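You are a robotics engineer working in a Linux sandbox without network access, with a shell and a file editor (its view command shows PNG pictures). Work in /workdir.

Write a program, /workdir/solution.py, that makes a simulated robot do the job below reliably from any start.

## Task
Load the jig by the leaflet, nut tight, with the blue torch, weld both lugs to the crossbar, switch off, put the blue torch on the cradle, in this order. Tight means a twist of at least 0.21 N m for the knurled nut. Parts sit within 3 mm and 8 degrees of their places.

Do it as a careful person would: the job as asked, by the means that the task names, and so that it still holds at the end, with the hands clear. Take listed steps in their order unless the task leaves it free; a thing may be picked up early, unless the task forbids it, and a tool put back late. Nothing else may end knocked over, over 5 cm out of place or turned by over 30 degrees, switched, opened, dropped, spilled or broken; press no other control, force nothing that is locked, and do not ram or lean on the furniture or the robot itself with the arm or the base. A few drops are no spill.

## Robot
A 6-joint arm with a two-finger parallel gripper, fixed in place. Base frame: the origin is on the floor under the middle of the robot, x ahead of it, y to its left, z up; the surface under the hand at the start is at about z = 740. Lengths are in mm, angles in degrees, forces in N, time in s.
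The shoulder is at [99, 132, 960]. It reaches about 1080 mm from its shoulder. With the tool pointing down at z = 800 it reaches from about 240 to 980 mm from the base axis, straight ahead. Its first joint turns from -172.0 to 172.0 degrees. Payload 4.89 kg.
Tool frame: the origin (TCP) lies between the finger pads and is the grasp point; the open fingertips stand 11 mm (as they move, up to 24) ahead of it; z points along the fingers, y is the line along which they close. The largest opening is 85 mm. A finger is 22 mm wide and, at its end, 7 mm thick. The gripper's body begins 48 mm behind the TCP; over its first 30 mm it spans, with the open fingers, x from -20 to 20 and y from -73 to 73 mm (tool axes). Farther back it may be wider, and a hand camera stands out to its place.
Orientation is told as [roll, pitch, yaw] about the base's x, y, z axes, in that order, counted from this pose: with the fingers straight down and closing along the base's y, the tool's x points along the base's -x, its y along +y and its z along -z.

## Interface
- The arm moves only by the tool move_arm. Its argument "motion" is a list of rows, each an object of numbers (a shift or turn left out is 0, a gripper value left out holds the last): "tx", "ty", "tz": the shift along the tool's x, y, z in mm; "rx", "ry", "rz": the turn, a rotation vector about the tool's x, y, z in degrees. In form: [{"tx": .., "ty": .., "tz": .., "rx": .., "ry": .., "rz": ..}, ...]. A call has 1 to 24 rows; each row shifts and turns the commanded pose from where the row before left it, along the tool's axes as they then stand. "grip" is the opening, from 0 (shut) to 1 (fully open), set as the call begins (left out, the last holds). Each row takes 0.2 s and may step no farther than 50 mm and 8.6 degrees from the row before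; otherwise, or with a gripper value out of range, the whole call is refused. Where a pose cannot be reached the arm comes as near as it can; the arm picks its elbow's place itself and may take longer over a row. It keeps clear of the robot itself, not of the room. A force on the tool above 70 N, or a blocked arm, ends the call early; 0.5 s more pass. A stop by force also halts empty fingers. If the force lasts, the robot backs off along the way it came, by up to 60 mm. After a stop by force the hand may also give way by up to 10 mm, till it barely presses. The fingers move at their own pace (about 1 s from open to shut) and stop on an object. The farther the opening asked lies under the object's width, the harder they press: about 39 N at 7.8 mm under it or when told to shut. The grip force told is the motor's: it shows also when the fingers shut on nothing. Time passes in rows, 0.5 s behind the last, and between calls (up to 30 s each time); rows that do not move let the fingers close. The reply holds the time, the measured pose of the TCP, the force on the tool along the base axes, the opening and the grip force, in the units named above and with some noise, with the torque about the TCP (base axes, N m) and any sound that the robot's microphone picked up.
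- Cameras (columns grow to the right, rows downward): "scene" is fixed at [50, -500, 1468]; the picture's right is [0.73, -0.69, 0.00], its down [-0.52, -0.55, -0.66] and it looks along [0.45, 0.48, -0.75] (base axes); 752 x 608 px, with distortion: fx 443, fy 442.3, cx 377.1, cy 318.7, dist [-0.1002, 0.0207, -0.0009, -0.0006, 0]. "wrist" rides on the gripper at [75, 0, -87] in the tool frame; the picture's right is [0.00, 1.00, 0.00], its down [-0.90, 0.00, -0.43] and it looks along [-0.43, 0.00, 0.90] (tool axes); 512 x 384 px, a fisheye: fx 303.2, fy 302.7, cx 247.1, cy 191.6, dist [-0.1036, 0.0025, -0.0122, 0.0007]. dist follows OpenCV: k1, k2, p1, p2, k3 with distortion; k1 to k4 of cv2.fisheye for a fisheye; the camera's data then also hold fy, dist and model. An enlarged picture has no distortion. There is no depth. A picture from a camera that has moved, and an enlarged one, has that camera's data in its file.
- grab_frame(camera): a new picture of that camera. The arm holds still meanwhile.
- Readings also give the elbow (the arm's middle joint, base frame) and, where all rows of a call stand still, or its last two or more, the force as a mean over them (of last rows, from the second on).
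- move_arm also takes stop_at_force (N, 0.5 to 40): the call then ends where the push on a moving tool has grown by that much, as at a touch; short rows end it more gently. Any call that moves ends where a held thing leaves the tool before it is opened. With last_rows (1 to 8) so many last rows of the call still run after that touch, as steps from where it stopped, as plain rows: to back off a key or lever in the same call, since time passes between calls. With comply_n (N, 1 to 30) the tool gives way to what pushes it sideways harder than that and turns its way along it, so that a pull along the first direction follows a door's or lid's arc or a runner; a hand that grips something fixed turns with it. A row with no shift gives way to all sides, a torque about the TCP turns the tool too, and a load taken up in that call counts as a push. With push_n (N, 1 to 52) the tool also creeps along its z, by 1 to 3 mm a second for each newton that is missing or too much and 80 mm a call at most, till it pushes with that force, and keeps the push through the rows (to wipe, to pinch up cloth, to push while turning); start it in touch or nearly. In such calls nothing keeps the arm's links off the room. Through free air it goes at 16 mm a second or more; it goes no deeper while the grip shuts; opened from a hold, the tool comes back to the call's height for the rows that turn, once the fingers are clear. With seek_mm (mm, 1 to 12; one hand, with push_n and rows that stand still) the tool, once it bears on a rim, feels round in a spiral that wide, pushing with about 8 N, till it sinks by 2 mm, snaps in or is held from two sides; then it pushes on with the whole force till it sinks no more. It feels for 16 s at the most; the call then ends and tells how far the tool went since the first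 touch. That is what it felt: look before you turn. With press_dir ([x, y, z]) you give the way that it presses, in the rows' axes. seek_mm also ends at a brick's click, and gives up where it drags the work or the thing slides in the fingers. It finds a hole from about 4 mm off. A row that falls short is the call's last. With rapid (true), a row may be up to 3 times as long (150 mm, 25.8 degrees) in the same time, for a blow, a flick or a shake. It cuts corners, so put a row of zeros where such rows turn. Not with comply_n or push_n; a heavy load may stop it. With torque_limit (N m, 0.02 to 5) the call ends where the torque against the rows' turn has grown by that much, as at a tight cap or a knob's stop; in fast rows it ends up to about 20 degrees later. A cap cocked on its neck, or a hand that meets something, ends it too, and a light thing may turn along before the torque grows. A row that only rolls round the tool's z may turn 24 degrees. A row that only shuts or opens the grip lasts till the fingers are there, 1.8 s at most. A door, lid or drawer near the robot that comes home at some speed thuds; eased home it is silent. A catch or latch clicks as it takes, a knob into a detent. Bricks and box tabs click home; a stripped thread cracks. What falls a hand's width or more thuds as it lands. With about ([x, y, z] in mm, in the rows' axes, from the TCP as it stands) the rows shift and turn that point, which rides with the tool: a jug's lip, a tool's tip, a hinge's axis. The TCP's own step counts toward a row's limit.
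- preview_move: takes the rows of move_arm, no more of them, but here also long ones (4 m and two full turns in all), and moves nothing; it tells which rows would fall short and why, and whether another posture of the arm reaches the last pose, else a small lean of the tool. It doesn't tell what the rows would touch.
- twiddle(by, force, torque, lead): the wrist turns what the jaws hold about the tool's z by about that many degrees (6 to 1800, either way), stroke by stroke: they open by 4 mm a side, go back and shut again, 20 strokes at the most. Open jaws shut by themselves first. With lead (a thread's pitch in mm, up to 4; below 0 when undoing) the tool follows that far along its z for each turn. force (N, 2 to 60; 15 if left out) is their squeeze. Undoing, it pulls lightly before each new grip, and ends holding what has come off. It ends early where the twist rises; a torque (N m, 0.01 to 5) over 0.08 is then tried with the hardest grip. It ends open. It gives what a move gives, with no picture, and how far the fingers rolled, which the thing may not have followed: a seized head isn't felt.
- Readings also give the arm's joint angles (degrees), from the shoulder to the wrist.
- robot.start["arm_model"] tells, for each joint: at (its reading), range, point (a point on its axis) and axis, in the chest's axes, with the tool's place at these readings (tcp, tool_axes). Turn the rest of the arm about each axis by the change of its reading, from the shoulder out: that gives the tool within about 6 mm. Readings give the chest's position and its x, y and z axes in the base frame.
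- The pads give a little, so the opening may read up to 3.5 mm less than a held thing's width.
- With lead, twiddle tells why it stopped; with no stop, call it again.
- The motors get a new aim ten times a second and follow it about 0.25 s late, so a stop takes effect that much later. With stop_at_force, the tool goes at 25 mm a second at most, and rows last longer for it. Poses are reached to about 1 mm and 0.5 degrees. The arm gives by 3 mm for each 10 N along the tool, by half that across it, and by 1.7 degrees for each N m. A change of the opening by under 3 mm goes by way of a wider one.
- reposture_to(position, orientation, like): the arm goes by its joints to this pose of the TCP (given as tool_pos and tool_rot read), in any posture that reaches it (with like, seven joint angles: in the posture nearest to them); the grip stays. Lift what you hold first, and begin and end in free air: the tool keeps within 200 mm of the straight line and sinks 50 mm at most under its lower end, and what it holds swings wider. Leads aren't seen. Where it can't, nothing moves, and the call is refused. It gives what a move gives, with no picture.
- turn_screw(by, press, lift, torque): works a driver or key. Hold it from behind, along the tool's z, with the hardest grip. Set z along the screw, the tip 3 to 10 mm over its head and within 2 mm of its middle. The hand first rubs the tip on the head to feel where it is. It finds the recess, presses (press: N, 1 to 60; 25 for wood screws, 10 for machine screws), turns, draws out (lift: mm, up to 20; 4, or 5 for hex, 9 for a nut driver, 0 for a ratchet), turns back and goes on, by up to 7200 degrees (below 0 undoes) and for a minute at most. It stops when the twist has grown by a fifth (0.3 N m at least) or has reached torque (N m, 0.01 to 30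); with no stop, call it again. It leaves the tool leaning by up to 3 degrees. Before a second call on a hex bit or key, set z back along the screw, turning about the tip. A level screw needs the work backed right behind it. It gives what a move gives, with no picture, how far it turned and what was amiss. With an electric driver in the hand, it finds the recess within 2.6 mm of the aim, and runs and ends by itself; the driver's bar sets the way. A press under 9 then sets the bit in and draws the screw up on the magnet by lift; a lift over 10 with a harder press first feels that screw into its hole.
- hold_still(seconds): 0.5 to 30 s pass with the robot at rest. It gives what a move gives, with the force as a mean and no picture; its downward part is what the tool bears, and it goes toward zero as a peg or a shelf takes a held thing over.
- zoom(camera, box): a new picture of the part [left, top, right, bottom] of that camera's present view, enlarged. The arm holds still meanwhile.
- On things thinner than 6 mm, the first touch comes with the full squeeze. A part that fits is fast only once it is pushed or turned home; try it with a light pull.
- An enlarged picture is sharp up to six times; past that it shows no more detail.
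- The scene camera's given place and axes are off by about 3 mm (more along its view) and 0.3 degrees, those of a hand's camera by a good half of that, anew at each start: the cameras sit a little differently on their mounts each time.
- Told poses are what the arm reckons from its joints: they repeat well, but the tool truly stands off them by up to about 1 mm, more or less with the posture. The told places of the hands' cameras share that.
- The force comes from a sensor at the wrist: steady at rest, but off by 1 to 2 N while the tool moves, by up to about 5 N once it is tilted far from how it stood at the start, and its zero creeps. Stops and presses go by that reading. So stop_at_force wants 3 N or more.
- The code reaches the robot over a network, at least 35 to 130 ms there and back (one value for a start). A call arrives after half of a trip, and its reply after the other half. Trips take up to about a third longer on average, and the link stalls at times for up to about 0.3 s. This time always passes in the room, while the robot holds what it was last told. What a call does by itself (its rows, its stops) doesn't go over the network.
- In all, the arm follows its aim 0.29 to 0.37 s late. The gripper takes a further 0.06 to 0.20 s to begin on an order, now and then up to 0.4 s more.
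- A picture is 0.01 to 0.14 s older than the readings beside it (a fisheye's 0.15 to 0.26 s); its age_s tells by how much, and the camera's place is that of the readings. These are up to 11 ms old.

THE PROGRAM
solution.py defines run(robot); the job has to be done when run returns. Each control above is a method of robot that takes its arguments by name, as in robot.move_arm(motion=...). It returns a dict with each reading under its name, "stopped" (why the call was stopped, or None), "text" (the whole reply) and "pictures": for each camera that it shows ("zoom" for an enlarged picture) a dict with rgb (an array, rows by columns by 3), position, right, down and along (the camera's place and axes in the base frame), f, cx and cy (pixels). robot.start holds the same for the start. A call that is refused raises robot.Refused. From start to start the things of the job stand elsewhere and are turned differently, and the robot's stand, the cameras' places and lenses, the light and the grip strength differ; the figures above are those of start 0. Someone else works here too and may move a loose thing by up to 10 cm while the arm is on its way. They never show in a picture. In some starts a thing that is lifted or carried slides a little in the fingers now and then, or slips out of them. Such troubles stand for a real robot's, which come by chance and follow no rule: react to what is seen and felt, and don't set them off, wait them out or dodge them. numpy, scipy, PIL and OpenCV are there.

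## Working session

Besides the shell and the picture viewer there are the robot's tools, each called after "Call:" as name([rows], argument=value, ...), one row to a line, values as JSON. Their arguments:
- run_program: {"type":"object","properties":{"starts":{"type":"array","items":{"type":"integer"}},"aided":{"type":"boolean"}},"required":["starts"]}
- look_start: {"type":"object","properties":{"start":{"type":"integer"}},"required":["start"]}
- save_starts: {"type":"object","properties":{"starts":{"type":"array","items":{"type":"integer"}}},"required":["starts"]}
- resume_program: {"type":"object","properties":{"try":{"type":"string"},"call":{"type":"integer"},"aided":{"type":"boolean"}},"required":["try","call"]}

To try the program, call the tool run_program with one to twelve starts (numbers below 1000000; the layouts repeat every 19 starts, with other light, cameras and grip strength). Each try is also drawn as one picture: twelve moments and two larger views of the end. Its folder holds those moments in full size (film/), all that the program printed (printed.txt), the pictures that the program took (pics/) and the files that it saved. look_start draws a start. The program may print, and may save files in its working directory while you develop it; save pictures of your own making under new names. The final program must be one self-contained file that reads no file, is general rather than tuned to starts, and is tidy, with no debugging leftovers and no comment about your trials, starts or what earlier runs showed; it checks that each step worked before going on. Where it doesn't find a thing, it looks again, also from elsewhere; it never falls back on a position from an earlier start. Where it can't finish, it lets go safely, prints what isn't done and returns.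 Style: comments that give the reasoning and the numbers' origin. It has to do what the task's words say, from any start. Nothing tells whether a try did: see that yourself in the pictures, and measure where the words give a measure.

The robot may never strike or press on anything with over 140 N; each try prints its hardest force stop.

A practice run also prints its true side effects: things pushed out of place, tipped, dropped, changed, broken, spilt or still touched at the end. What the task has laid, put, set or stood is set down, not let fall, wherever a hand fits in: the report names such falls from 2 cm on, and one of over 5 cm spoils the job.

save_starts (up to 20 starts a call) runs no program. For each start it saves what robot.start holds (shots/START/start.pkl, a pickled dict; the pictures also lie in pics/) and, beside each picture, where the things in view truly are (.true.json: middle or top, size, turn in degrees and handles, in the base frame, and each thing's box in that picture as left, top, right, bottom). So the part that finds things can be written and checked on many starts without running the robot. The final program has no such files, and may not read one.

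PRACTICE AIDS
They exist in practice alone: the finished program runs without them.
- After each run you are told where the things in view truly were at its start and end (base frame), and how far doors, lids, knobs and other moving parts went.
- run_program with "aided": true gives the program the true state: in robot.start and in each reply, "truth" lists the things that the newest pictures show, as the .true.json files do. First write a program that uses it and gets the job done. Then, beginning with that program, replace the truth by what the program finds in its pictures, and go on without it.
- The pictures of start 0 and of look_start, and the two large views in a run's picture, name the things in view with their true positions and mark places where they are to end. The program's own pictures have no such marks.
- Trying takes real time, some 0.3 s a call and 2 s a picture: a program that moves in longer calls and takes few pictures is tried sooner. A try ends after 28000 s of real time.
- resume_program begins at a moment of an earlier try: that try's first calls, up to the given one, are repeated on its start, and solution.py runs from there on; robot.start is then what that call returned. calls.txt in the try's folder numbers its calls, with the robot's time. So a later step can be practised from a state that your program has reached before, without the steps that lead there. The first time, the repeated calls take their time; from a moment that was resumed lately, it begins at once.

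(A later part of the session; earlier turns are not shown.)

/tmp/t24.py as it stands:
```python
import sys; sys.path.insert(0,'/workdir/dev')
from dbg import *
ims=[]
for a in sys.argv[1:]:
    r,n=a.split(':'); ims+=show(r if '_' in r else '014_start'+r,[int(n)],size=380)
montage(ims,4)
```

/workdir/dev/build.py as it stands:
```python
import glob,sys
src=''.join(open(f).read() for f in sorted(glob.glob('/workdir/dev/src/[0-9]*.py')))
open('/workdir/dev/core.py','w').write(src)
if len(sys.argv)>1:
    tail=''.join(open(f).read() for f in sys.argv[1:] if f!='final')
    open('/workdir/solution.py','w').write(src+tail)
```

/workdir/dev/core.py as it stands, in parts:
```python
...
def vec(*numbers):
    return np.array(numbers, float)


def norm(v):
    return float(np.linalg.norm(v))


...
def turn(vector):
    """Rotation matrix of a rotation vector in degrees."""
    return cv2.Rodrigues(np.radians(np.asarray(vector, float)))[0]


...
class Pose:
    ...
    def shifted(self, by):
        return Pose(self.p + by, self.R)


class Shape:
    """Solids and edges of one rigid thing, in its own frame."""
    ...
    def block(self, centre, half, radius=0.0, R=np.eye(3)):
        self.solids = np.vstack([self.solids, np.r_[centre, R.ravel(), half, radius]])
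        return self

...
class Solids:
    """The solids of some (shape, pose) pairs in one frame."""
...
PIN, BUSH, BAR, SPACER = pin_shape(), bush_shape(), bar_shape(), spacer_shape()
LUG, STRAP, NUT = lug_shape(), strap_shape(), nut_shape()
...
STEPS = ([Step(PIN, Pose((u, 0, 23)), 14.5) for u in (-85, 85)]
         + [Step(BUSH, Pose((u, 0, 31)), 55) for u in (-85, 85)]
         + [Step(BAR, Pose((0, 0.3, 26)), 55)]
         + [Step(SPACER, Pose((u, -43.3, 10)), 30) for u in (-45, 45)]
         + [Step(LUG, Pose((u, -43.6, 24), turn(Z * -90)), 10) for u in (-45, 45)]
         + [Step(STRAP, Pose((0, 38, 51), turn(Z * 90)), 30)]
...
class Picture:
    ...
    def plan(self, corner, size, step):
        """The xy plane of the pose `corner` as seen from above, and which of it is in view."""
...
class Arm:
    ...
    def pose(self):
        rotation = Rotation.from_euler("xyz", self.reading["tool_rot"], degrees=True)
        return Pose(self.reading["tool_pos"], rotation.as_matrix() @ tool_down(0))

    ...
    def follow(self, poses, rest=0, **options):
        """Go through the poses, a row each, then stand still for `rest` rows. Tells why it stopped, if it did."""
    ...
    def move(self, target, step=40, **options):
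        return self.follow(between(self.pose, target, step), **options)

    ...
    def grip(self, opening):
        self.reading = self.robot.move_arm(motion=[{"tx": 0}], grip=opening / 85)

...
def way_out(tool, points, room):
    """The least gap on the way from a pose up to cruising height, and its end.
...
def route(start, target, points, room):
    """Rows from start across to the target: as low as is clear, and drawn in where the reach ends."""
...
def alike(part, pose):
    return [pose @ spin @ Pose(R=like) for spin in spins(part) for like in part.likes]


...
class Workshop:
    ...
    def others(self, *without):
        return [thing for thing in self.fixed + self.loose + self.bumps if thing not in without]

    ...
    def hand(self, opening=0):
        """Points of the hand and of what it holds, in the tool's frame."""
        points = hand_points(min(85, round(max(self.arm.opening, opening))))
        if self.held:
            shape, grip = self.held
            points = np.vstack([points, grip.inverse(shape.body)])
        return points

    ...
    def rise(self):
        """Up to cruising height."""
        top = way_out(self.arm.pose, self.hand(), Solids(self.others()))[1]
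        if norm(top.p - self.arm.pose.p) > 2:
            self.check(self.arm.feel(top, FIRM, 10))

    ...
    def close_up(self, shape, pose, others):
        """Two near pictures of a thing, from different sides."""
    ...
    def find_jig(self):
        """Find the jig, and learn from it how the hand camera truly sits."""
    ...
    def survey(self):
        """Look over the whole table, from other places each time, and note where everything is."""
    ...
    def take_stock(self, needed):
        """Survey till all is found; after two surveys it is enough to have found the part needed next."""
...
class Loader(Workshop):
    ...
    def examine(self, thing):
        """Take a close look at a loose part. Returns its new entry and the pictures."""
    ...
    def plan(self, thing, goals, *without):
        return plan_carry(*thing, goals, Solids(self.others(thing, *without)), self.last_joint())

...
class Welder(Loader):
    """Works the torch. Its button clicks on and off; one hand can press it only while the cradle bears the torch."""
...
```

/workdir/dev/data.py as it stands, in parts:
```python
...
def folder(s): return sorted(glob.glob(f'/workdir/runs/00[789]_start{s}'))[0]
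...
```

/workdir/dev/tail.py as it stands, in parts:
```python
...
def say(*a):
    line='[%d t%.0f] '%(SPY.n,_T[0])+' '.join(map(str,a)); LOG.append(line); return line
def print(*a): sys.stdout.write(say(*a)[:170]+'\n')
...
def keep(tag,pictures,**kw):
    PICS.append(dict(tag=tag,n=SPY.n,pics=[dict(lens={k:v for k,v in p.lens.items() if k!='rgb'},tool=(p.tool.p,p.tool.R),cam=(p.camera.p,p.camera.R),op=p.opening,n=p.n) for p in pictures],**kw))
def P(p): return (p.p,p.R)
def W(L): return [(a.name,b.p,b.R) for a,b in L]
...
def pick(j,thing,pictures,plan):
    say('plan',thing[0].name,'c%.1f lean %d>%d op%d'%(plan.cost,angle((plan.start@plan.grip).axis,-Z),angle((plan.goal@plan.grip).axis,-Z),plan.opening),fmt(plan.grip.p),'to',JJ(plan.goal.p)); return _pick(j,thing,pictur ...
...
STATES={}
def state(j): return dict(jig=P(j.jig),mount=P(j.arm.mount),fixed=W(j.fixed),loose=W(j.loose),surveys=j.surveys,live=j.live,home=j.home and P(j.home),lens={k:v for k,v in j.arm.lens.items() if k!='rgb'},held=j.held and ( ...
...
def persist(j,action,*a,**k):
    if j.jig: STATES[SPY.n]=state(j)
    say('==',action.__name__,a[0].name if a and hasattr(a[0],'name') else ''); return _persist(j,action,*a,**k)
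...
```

View /tmp/a.png

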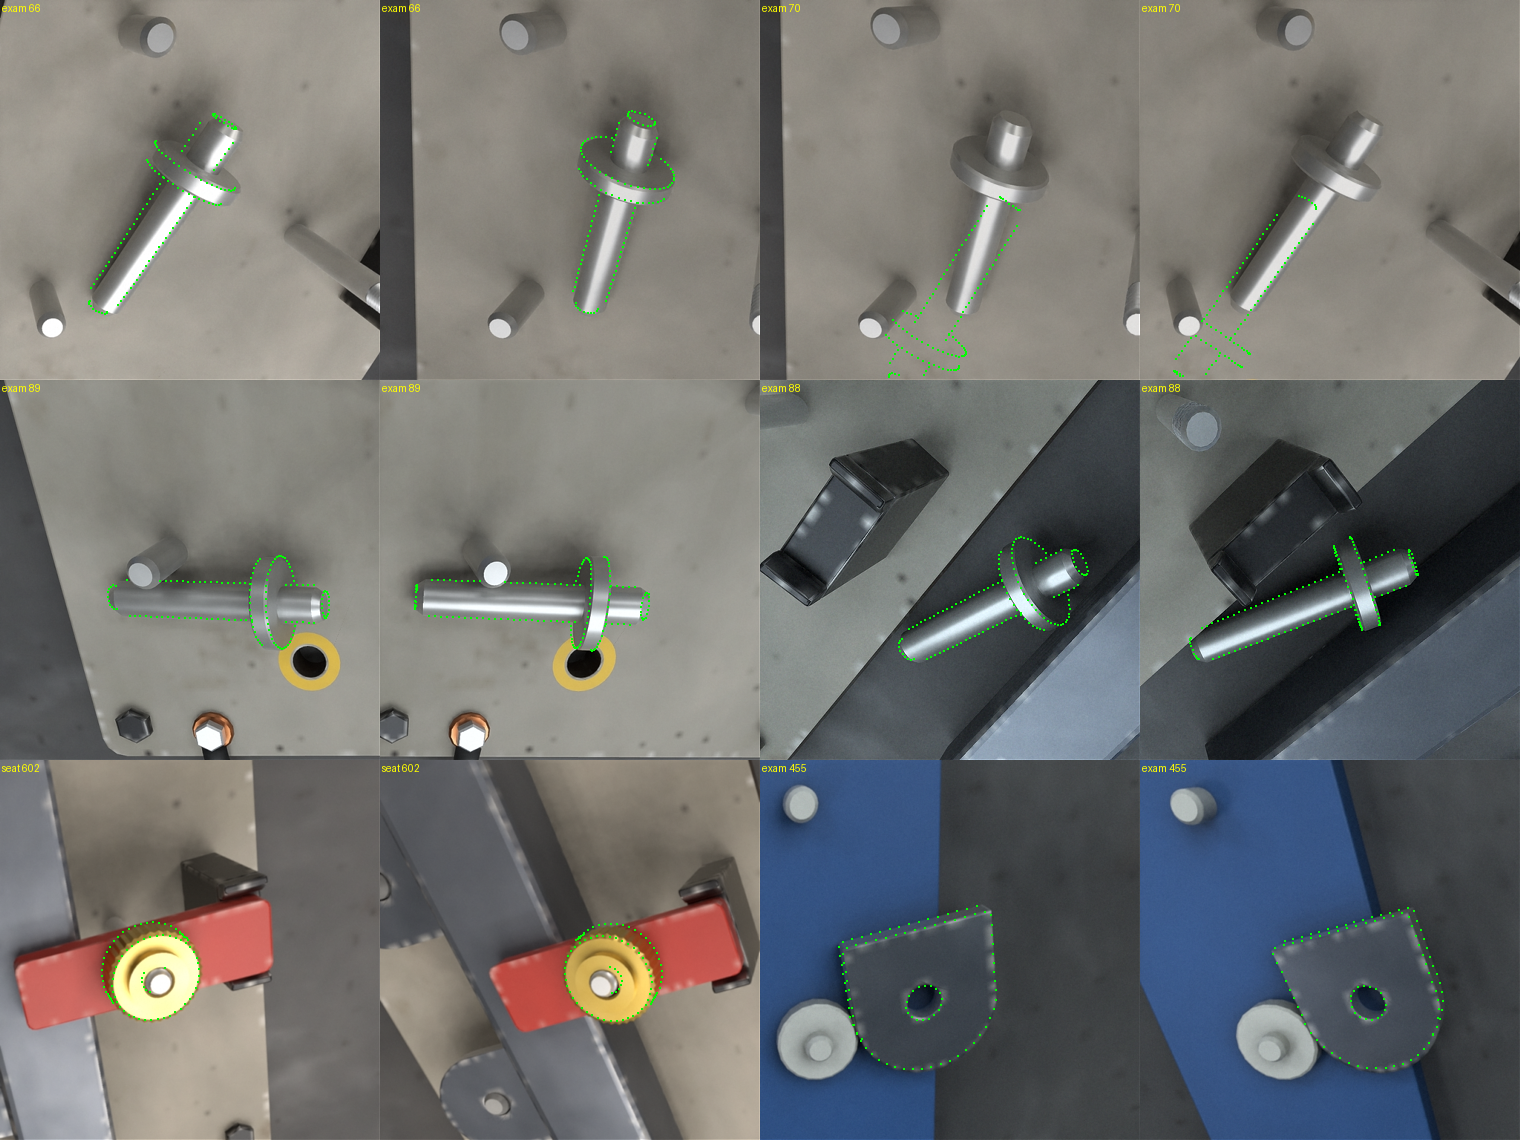

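```bash
cd /workdir && for s in 48 49 51 47 44; do echo "--- $s"; grep -E "^\[" runs/014_start$s/log.txt | grep -E -A3 "slipped" | grep -E "survey|exam" | sed -E 's/(spa|lug|str|nut|cro)\[[^]]*\] ?//g' | cut -c1-170 | head -6; done; grep -E "^\[" runs/014_start47/log.txt | sed -n 8,32p | sed -E 's/(spa|lug|str|nut|cro)\[[^]]*\] ?//g'| cut -c1-150
```

```text
--- 48
[62 t108] survey 7 bus[-75 105  8] pin[-51 371 33] bus[192 226  8] pin[-52 372 18]
[66 t135] exam pin [-50.2 371.5 33.4] tilt 0 0.89
[70 t164] exam pin [-50.0 371.8 26.7] tilt 0 0.20
[172 t339] survey 9 bus[-75 93 24] bus[192 226  8]
[176 t355] exam bush [-75.2 93.3 24.9] tilt 0 0.85
[255 t483] survey 11 
--- 49
[63 t113] survey 7 bus[-146  65  8] bus[11 428 22] pin[-44 292 33] pin[-46 290 19]
[67 t143] exam pin [-44.9 291.9 33.3] tilt 0 0.93
[71 t178] exam pin [-45.0 291.9 33.7] tilt 0 0.92
[172 t378] survey 9 bus[11 428 20] bus[77 2 23]
[176 t396] exam bush [87.7 -3.7 28.4] tilt 0 0.28
--- 51
[86 t148] survey 8 /27 pin[114 368 33] bus[67 332 22] bus[157 358  9]
[90 t166] exam pin [113.3 368.8 33.3] tilt 0 0.87
[169 t296] survey 10 /26 bus[115 -60  8]/89
[173 t314] exam bush [115.7 -59.2 -3.4] tilt 82 0.58
[177 t348] exam bush [116.3 -59.2 -3.6] tilt 84 0.55
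[281 t578] survey 11 /28 
--- 47
[61 t102] survey 7 pin[139 433 20] bus[120 314 -6]/83 bus[-49 120  9]/89
[81 t140] survey 7 pin[140 433 20] bus[120 314 -5]/87 bus[116 -61 -6]/89
[86 t166] exam pin [138.5 433.5 19.2] tilt 0 0.68
[211 t394] survey 9 bus[116 -60 -6]/83 bus[120 314 -6]/85
[215 t416] exam bush [120.2 313.9 -5.7] tilt 90 0.73
[387 t736] survey 12 
--- 44
[62 t106] survey 7 pin[72 459 20] bus[12 311  7] pin[-46 -2 34] bus[1 104  8]/88
[66 t123] exam pin [-45.4 -2.2 36.4] tilt 0 0.82
[192 t337] survey 10 bus[162 332 -7]/88
[196 t360] exam bush [161.9 332.6 -7.2] tilt 90 0.76
[275 t498] survey 12 
[279 t512] exam spacer [81.2 -122.6  -6.7] tilt 0 0.94
[41 t77] Once more: the pin slipped out of the fingers
[61 t102] survey 7 pin[139 433 20] bus[120 314 -6]/83 bus[-49 120  9]/89
[81 t140] survey 7 pin[140 433 20] bus[120 314 -5]/87 bus[116 -61 -6]/89
[86 t166] exam pin [138.5 433.5 19.2] tilt 0 0.68
[86 t166] plan pin c0.1 lean 7>7 op28 [-3.2 0.0 29.3] to [-85.0 -0.0 23.0]
[96 t185] hand pin [-0.3 -0.1 0.2] [-0.1 0.2 0.0] 0.94
[106 t202] seat pin [-0.2 0.4 -0.1] [0.3 0.0 0.0] 0.82
[106 t202] == try_step pin
[106 t202] Once more: no pin is in sight
[126 t227] survey 8 pin[-82  3 34] bus[116 -60 -5]/85 bus[193 167  8]
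[130 t249] exam pin [-84.8  0.2 19.2] tilt 0 0.25
[130 t249] Once more: the pin isn't where it was seen
[150 t274] survey 8 bus[192 168  8] bus[114 -61 -6]/88 pin[35 -39 11]/100
[154 t294] exam pin [34.2 -39.3 11.2] tilt 99 0.65
[154 t294] plan pin c4.5 lean 53>44 op28 [-18.7  0.0 31.7] to [85.0 0.0 23.0]
[166 t323] hand pin [-0.4 0.2 -0.3] [0.1 0.1 -0.1] 0.68
[176 t341] seat pin [0.3 0.1 -0.3] [0.3 0.0 -0.0] 0.84
[176 t341] == try_step bush
[180 t348] exam bush [193.1 167.1  8.6] tilt 0 0.81
[180 t348] plan bush c0.0 lean 0>0 op35 [0.0 0.0 22.4] to [-85.0 -0.0 31.0]
[189 t366] DROP bush row 8/9 [-54.5 17.1 135.6]
[191 t369] Once more: the bush slipped out of the fingers
[211 t394] survey 9 bus[116 -60 -6]/83 bus[120 314 -6]/85
[215 t416] exam bush [120.2 313.9 -5.7] tilt 90 0.73
[215 t416] plan bush c3.2 lean 30>60 op35 [-19.4  0.0 -13.2] to [-85.0 -0.0 31.0]
```

```bash
cd /workdir && OMP_NUM_THREADS=1 python3 /tmp/t24.py 51:173 51:201 47:239 47:283 44:113 47:582
```

```text
(no output)
```

View /tmp/a.png

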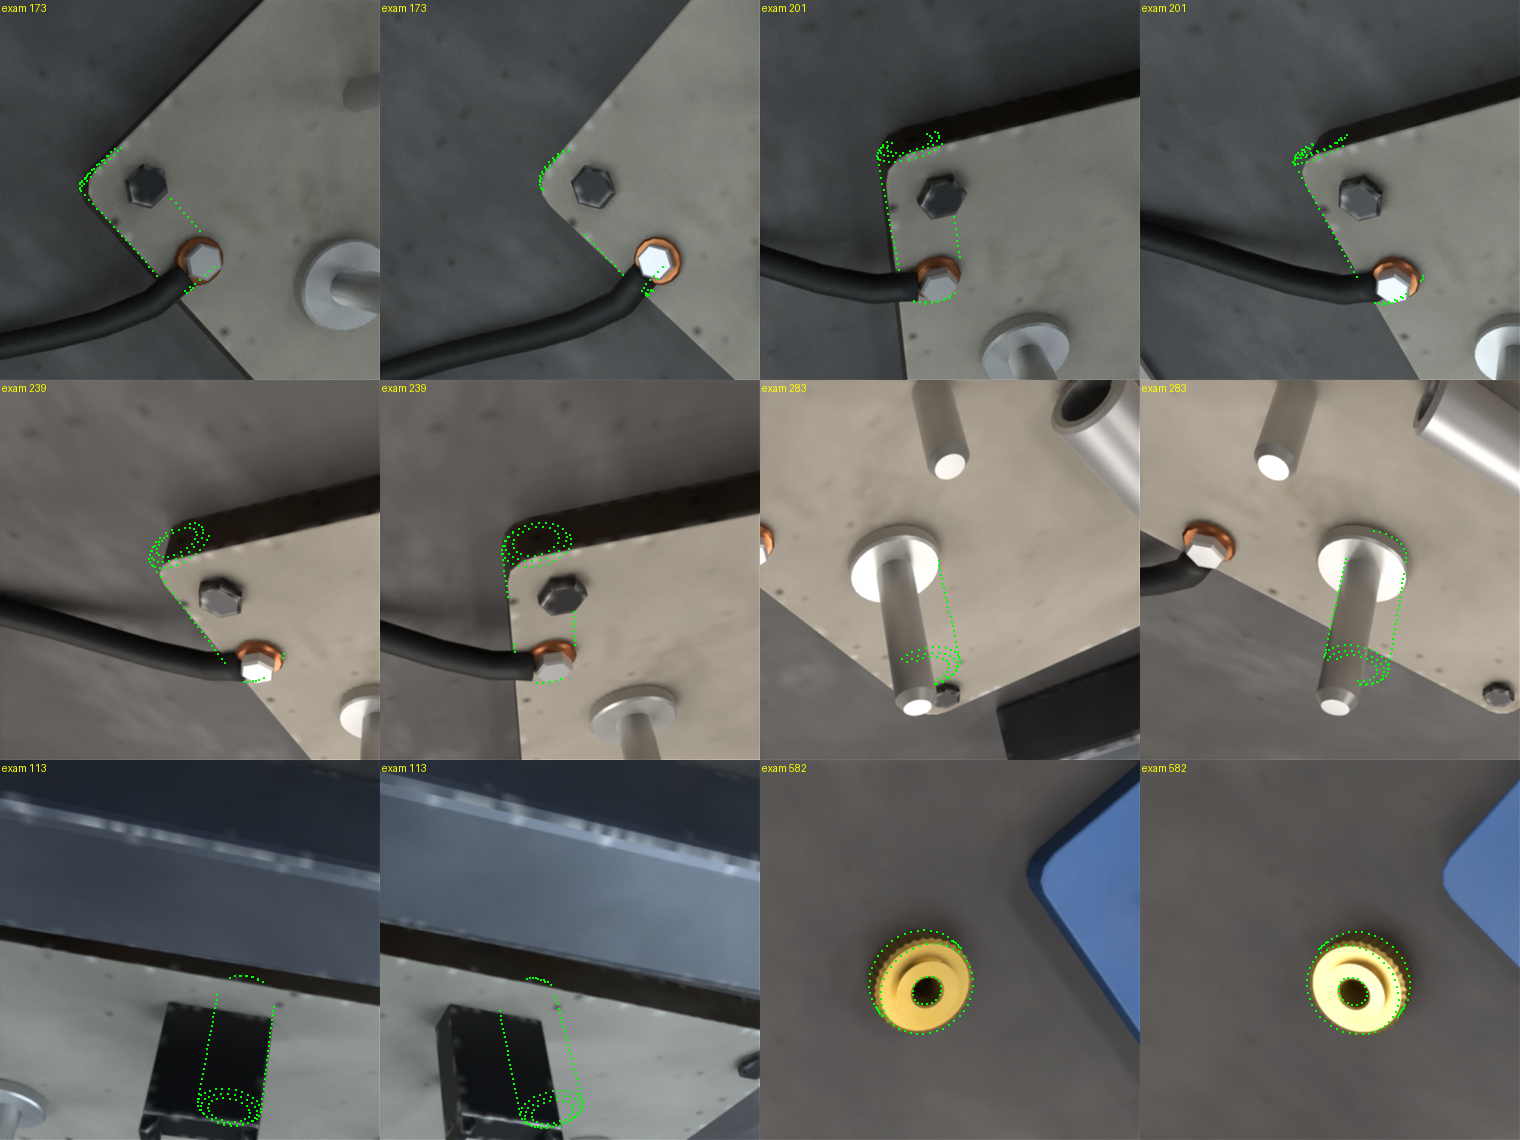

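```bash
cd /workdir && ls runs/014_start47; ls runs/014_start47/pics | sed -n 1,8p; ls runs/014_start47/pics | wc -l; ls runs/*/pics | grep -c true; cat dev/data.py; for f in runs/01[01]_*/log.txt; do grep -H -E "slipped|has been moved" $f | cut -c1-120; done; df -h /workdir | tail -1
```

```text
calls.txt
dbg.pkl
film
film.png
log.txt
pics
printed.txt
solution.py
000_scene.json
000_scene.png
000_wrist.json
000_wrist.png
003_zoom.json
003_zoom.png
005_zoom.json
005_zoom.png
522
0
import pickle,glob,numpy as np
def folder(s): return sorted(glob.glob(f'/workdir/runs/00[789]_start{s}'))[0]
def load(s):
    f=folder(s); return pickle.load(open(f+'/shots.pkl','rb')),pickle.load(open(f+'/meta.pkl','rb'))
def pictures(s):
    from core import Picture
    S,M=load(s); jig,mount=pickle.load(open('/workdir/dev/cal.pkl','rb'))[s]
    for x in S: x['P']=Picture(x['pic'],x['p'],x['op'],mount)
    return S,M,jig
def truths(M,name): return [t for t in M['things'].values() if t['name']==name]
def old(run):
    from core import Picture,Pose,turn,Z,JIG,CAMERA,calibrate
    S=pickle.load(open('/workdir/runs/003_start4/shots.pkl','rb'))
    pics=[Picture(x['pic'],x['p']) for x in S[:6]]
    jig,mount,sc=calibrate(JIG,Pose((544.5,-374.6,756),turn(Z*-45)),pics,CAMERA)
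    S=pickle.load(open(f'/workdir/runs/{run}_start4/shots.pkl','rb'))
    for x in S: x['P']=Picture(x['pic'],x['p'],x.get('op',85),mount)
    return S,jig
NAMES={'locating pin':'PIN','pivot bush':'BUSH','crossbar':'BAR','copper spacer':'SPACER','lug plate':'LUG','clamp strap':'STRAP','knurled nut':'NUT','blue pin board':'PIN_BOARD','blue lug board':'LUG_BOARD','leaflet':'LEAFLET','blue torch':'TORCH'}
def truth_pose(t):
    from core import Pose,turn,Z
    n=NAMES[t['name']]; p=Pose(t['centre'],turn(Z*t['yaw']))
    if n=='BAR': return p@Pose(R=turn(Z*90))
    if 'BOARD' in n: return Pose(np.r_[p.p[:2],752],p.R)
    if n=='LEAFLET': q=p@Pose((0,-96.5,0)); q.p[2]=740; return q
    if n=='TORCH': return p@Pose((26.5,0,28),turn(Z*180))
    return p
runs/010_start20/log.txt:[112 t208] Once more: the bush slipped out of the fingers
runs/010_start25/log.txt:[207 t409] Once more: the lug slipped out of the fingers
runs/011_start38/log.txt:[39 t81] Once more: the pin slipped out of the fingers
runs/011_start55/log.txt:[255 t520] Once more: the strap slipped out of the fingers
runs/011_start55/log.txt:[308 t624] Once more: the nut has been moved
/dev/vda        252G  3.6G   78G   5% /
```

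```bash
cd /workdir && cat > dev/collect.py <<'EOF'

# ===== practice only: drop many parts, then picture them with the truth
import random
def main(robot):
    j=Welder(robot); j.find_jig(); j.take_stock(PIN)
    R=random.Random(round(float(j.jig.p[0]*1000)))
    load=R.choice((0,0,1,2,3,4,5,5,7,7,9))
    for k,(part,place,depth) in enumerate(STEPS):
        try:
            if k<load: j.persist(j.try_step,part,place,depth); continue
            things=[t for t in j.loose if t[0] is part]
            goal=j.jig@place
            thing,pics=j.examine(things[0]); plan=j.plan(thing,alike(part,goal)) or j.plan(thing,alike(part,thing[1]))
            if not plan: j.loose.remove(thing); j.fixed.append((Shape('x').block((0,0,0),(10,10,10)),thing[1])); continue
            j.pick(thing,pics,plan)
            if R.random()<.6:
                up=R.uniform(25,70); j.arm.move(j.arm.pose.shifted(Z*up),10); say('DROP',part.name,'up %.0f'%up)
            else:
                j.rise(); room,points=Solids(j.others()),j.hand()
                top=way_out((plan.goal@j.held[1]).shifted(Z*(depth+5)),points,room)[1]; rows=route(j.arm.pose,top,points,room)
                n=R.randint(1,max(1,len(rows)*2//3)); j.arm.follow(rows[:n]); say('DROP',part.name,'row %d/%d'%(n,len(rows)))
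            j.arm.grip(part.width+10); j.held=None
        except (Upset,GiveUp,IndexError) as e:
            say('skip',part.name,e)
            if j.held: j.arm.grip(85); j.held=None
    j.fixed=[t for t in j.fixed if t[0].name!='x']; j.loose=[]
    import json
    globals()['find_parts']=lambda *a:[]
    j.surveys=1; TRUTH.clear(); j.survey(); j.survey()
    names={'locating pin':PIN,'pivot bush':BUSH,'crossbar':BAR,'copper spacer':SPACER,'lug plate':LUG,'clamp strap':STRAP,'knurled nut':NUT}
    T=[]
    for n,L in TRUTH.items():
        for t in L:
            if n in names and all(u['name']!=n or norm(vec(*u['centre'])-t['centre'])>6 for u in T): T.append(t)
    for t in T:
        part,c=names[t['name']],vec(*t['centre'])
        if c[2]<730 or any(a is part and norm(b.p-c)<9 for a,b in j.fixed): continue
        try:
            g=Pose(c+[R.uniform(-2,2),R.uniform(-2,2),0],turn(Z*(t['yaw']+90*(part is BAR))))
            keep('close',j.close_up(part,g,j.others()),shape=part.name,pose=P(g),others=W(j.fixed),truth=t)
        except Upset as e: say('noview',e)
    STATES['truth']=T; STATES['end']=state(j)
EOF
python3 dev/build.py dev/tail.py dev/collect.py; python3 - <<'EOF'
import sys; sys.path.insert(0,'/workdir/dev')
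from data import *
import pickle
M=pickle.load(open(folder(28)+'/meta.pkl','rb'))
for t in list(M['things'].values()):
    if t.get('tilt') or t['name']=='crossbar': print(t)
EOF
```

```text
{'name': 'crossbar', 'centre': [657.0, -332.0, 760.0], 'size': [40.0, 220.0, 40.0], 'yaw': -140.0, 'tilt': 0, 'foot_top_z': [740.0, 780.0]}
{'name': 'pivot bush', 'centre': [851.0, -307.0, 750.0], 'size': [19.0, 19.0, 50.0], 'yaw': -139.0, 'tilt': 90, 'foot_top_z': [739.0, 760.0]}
```

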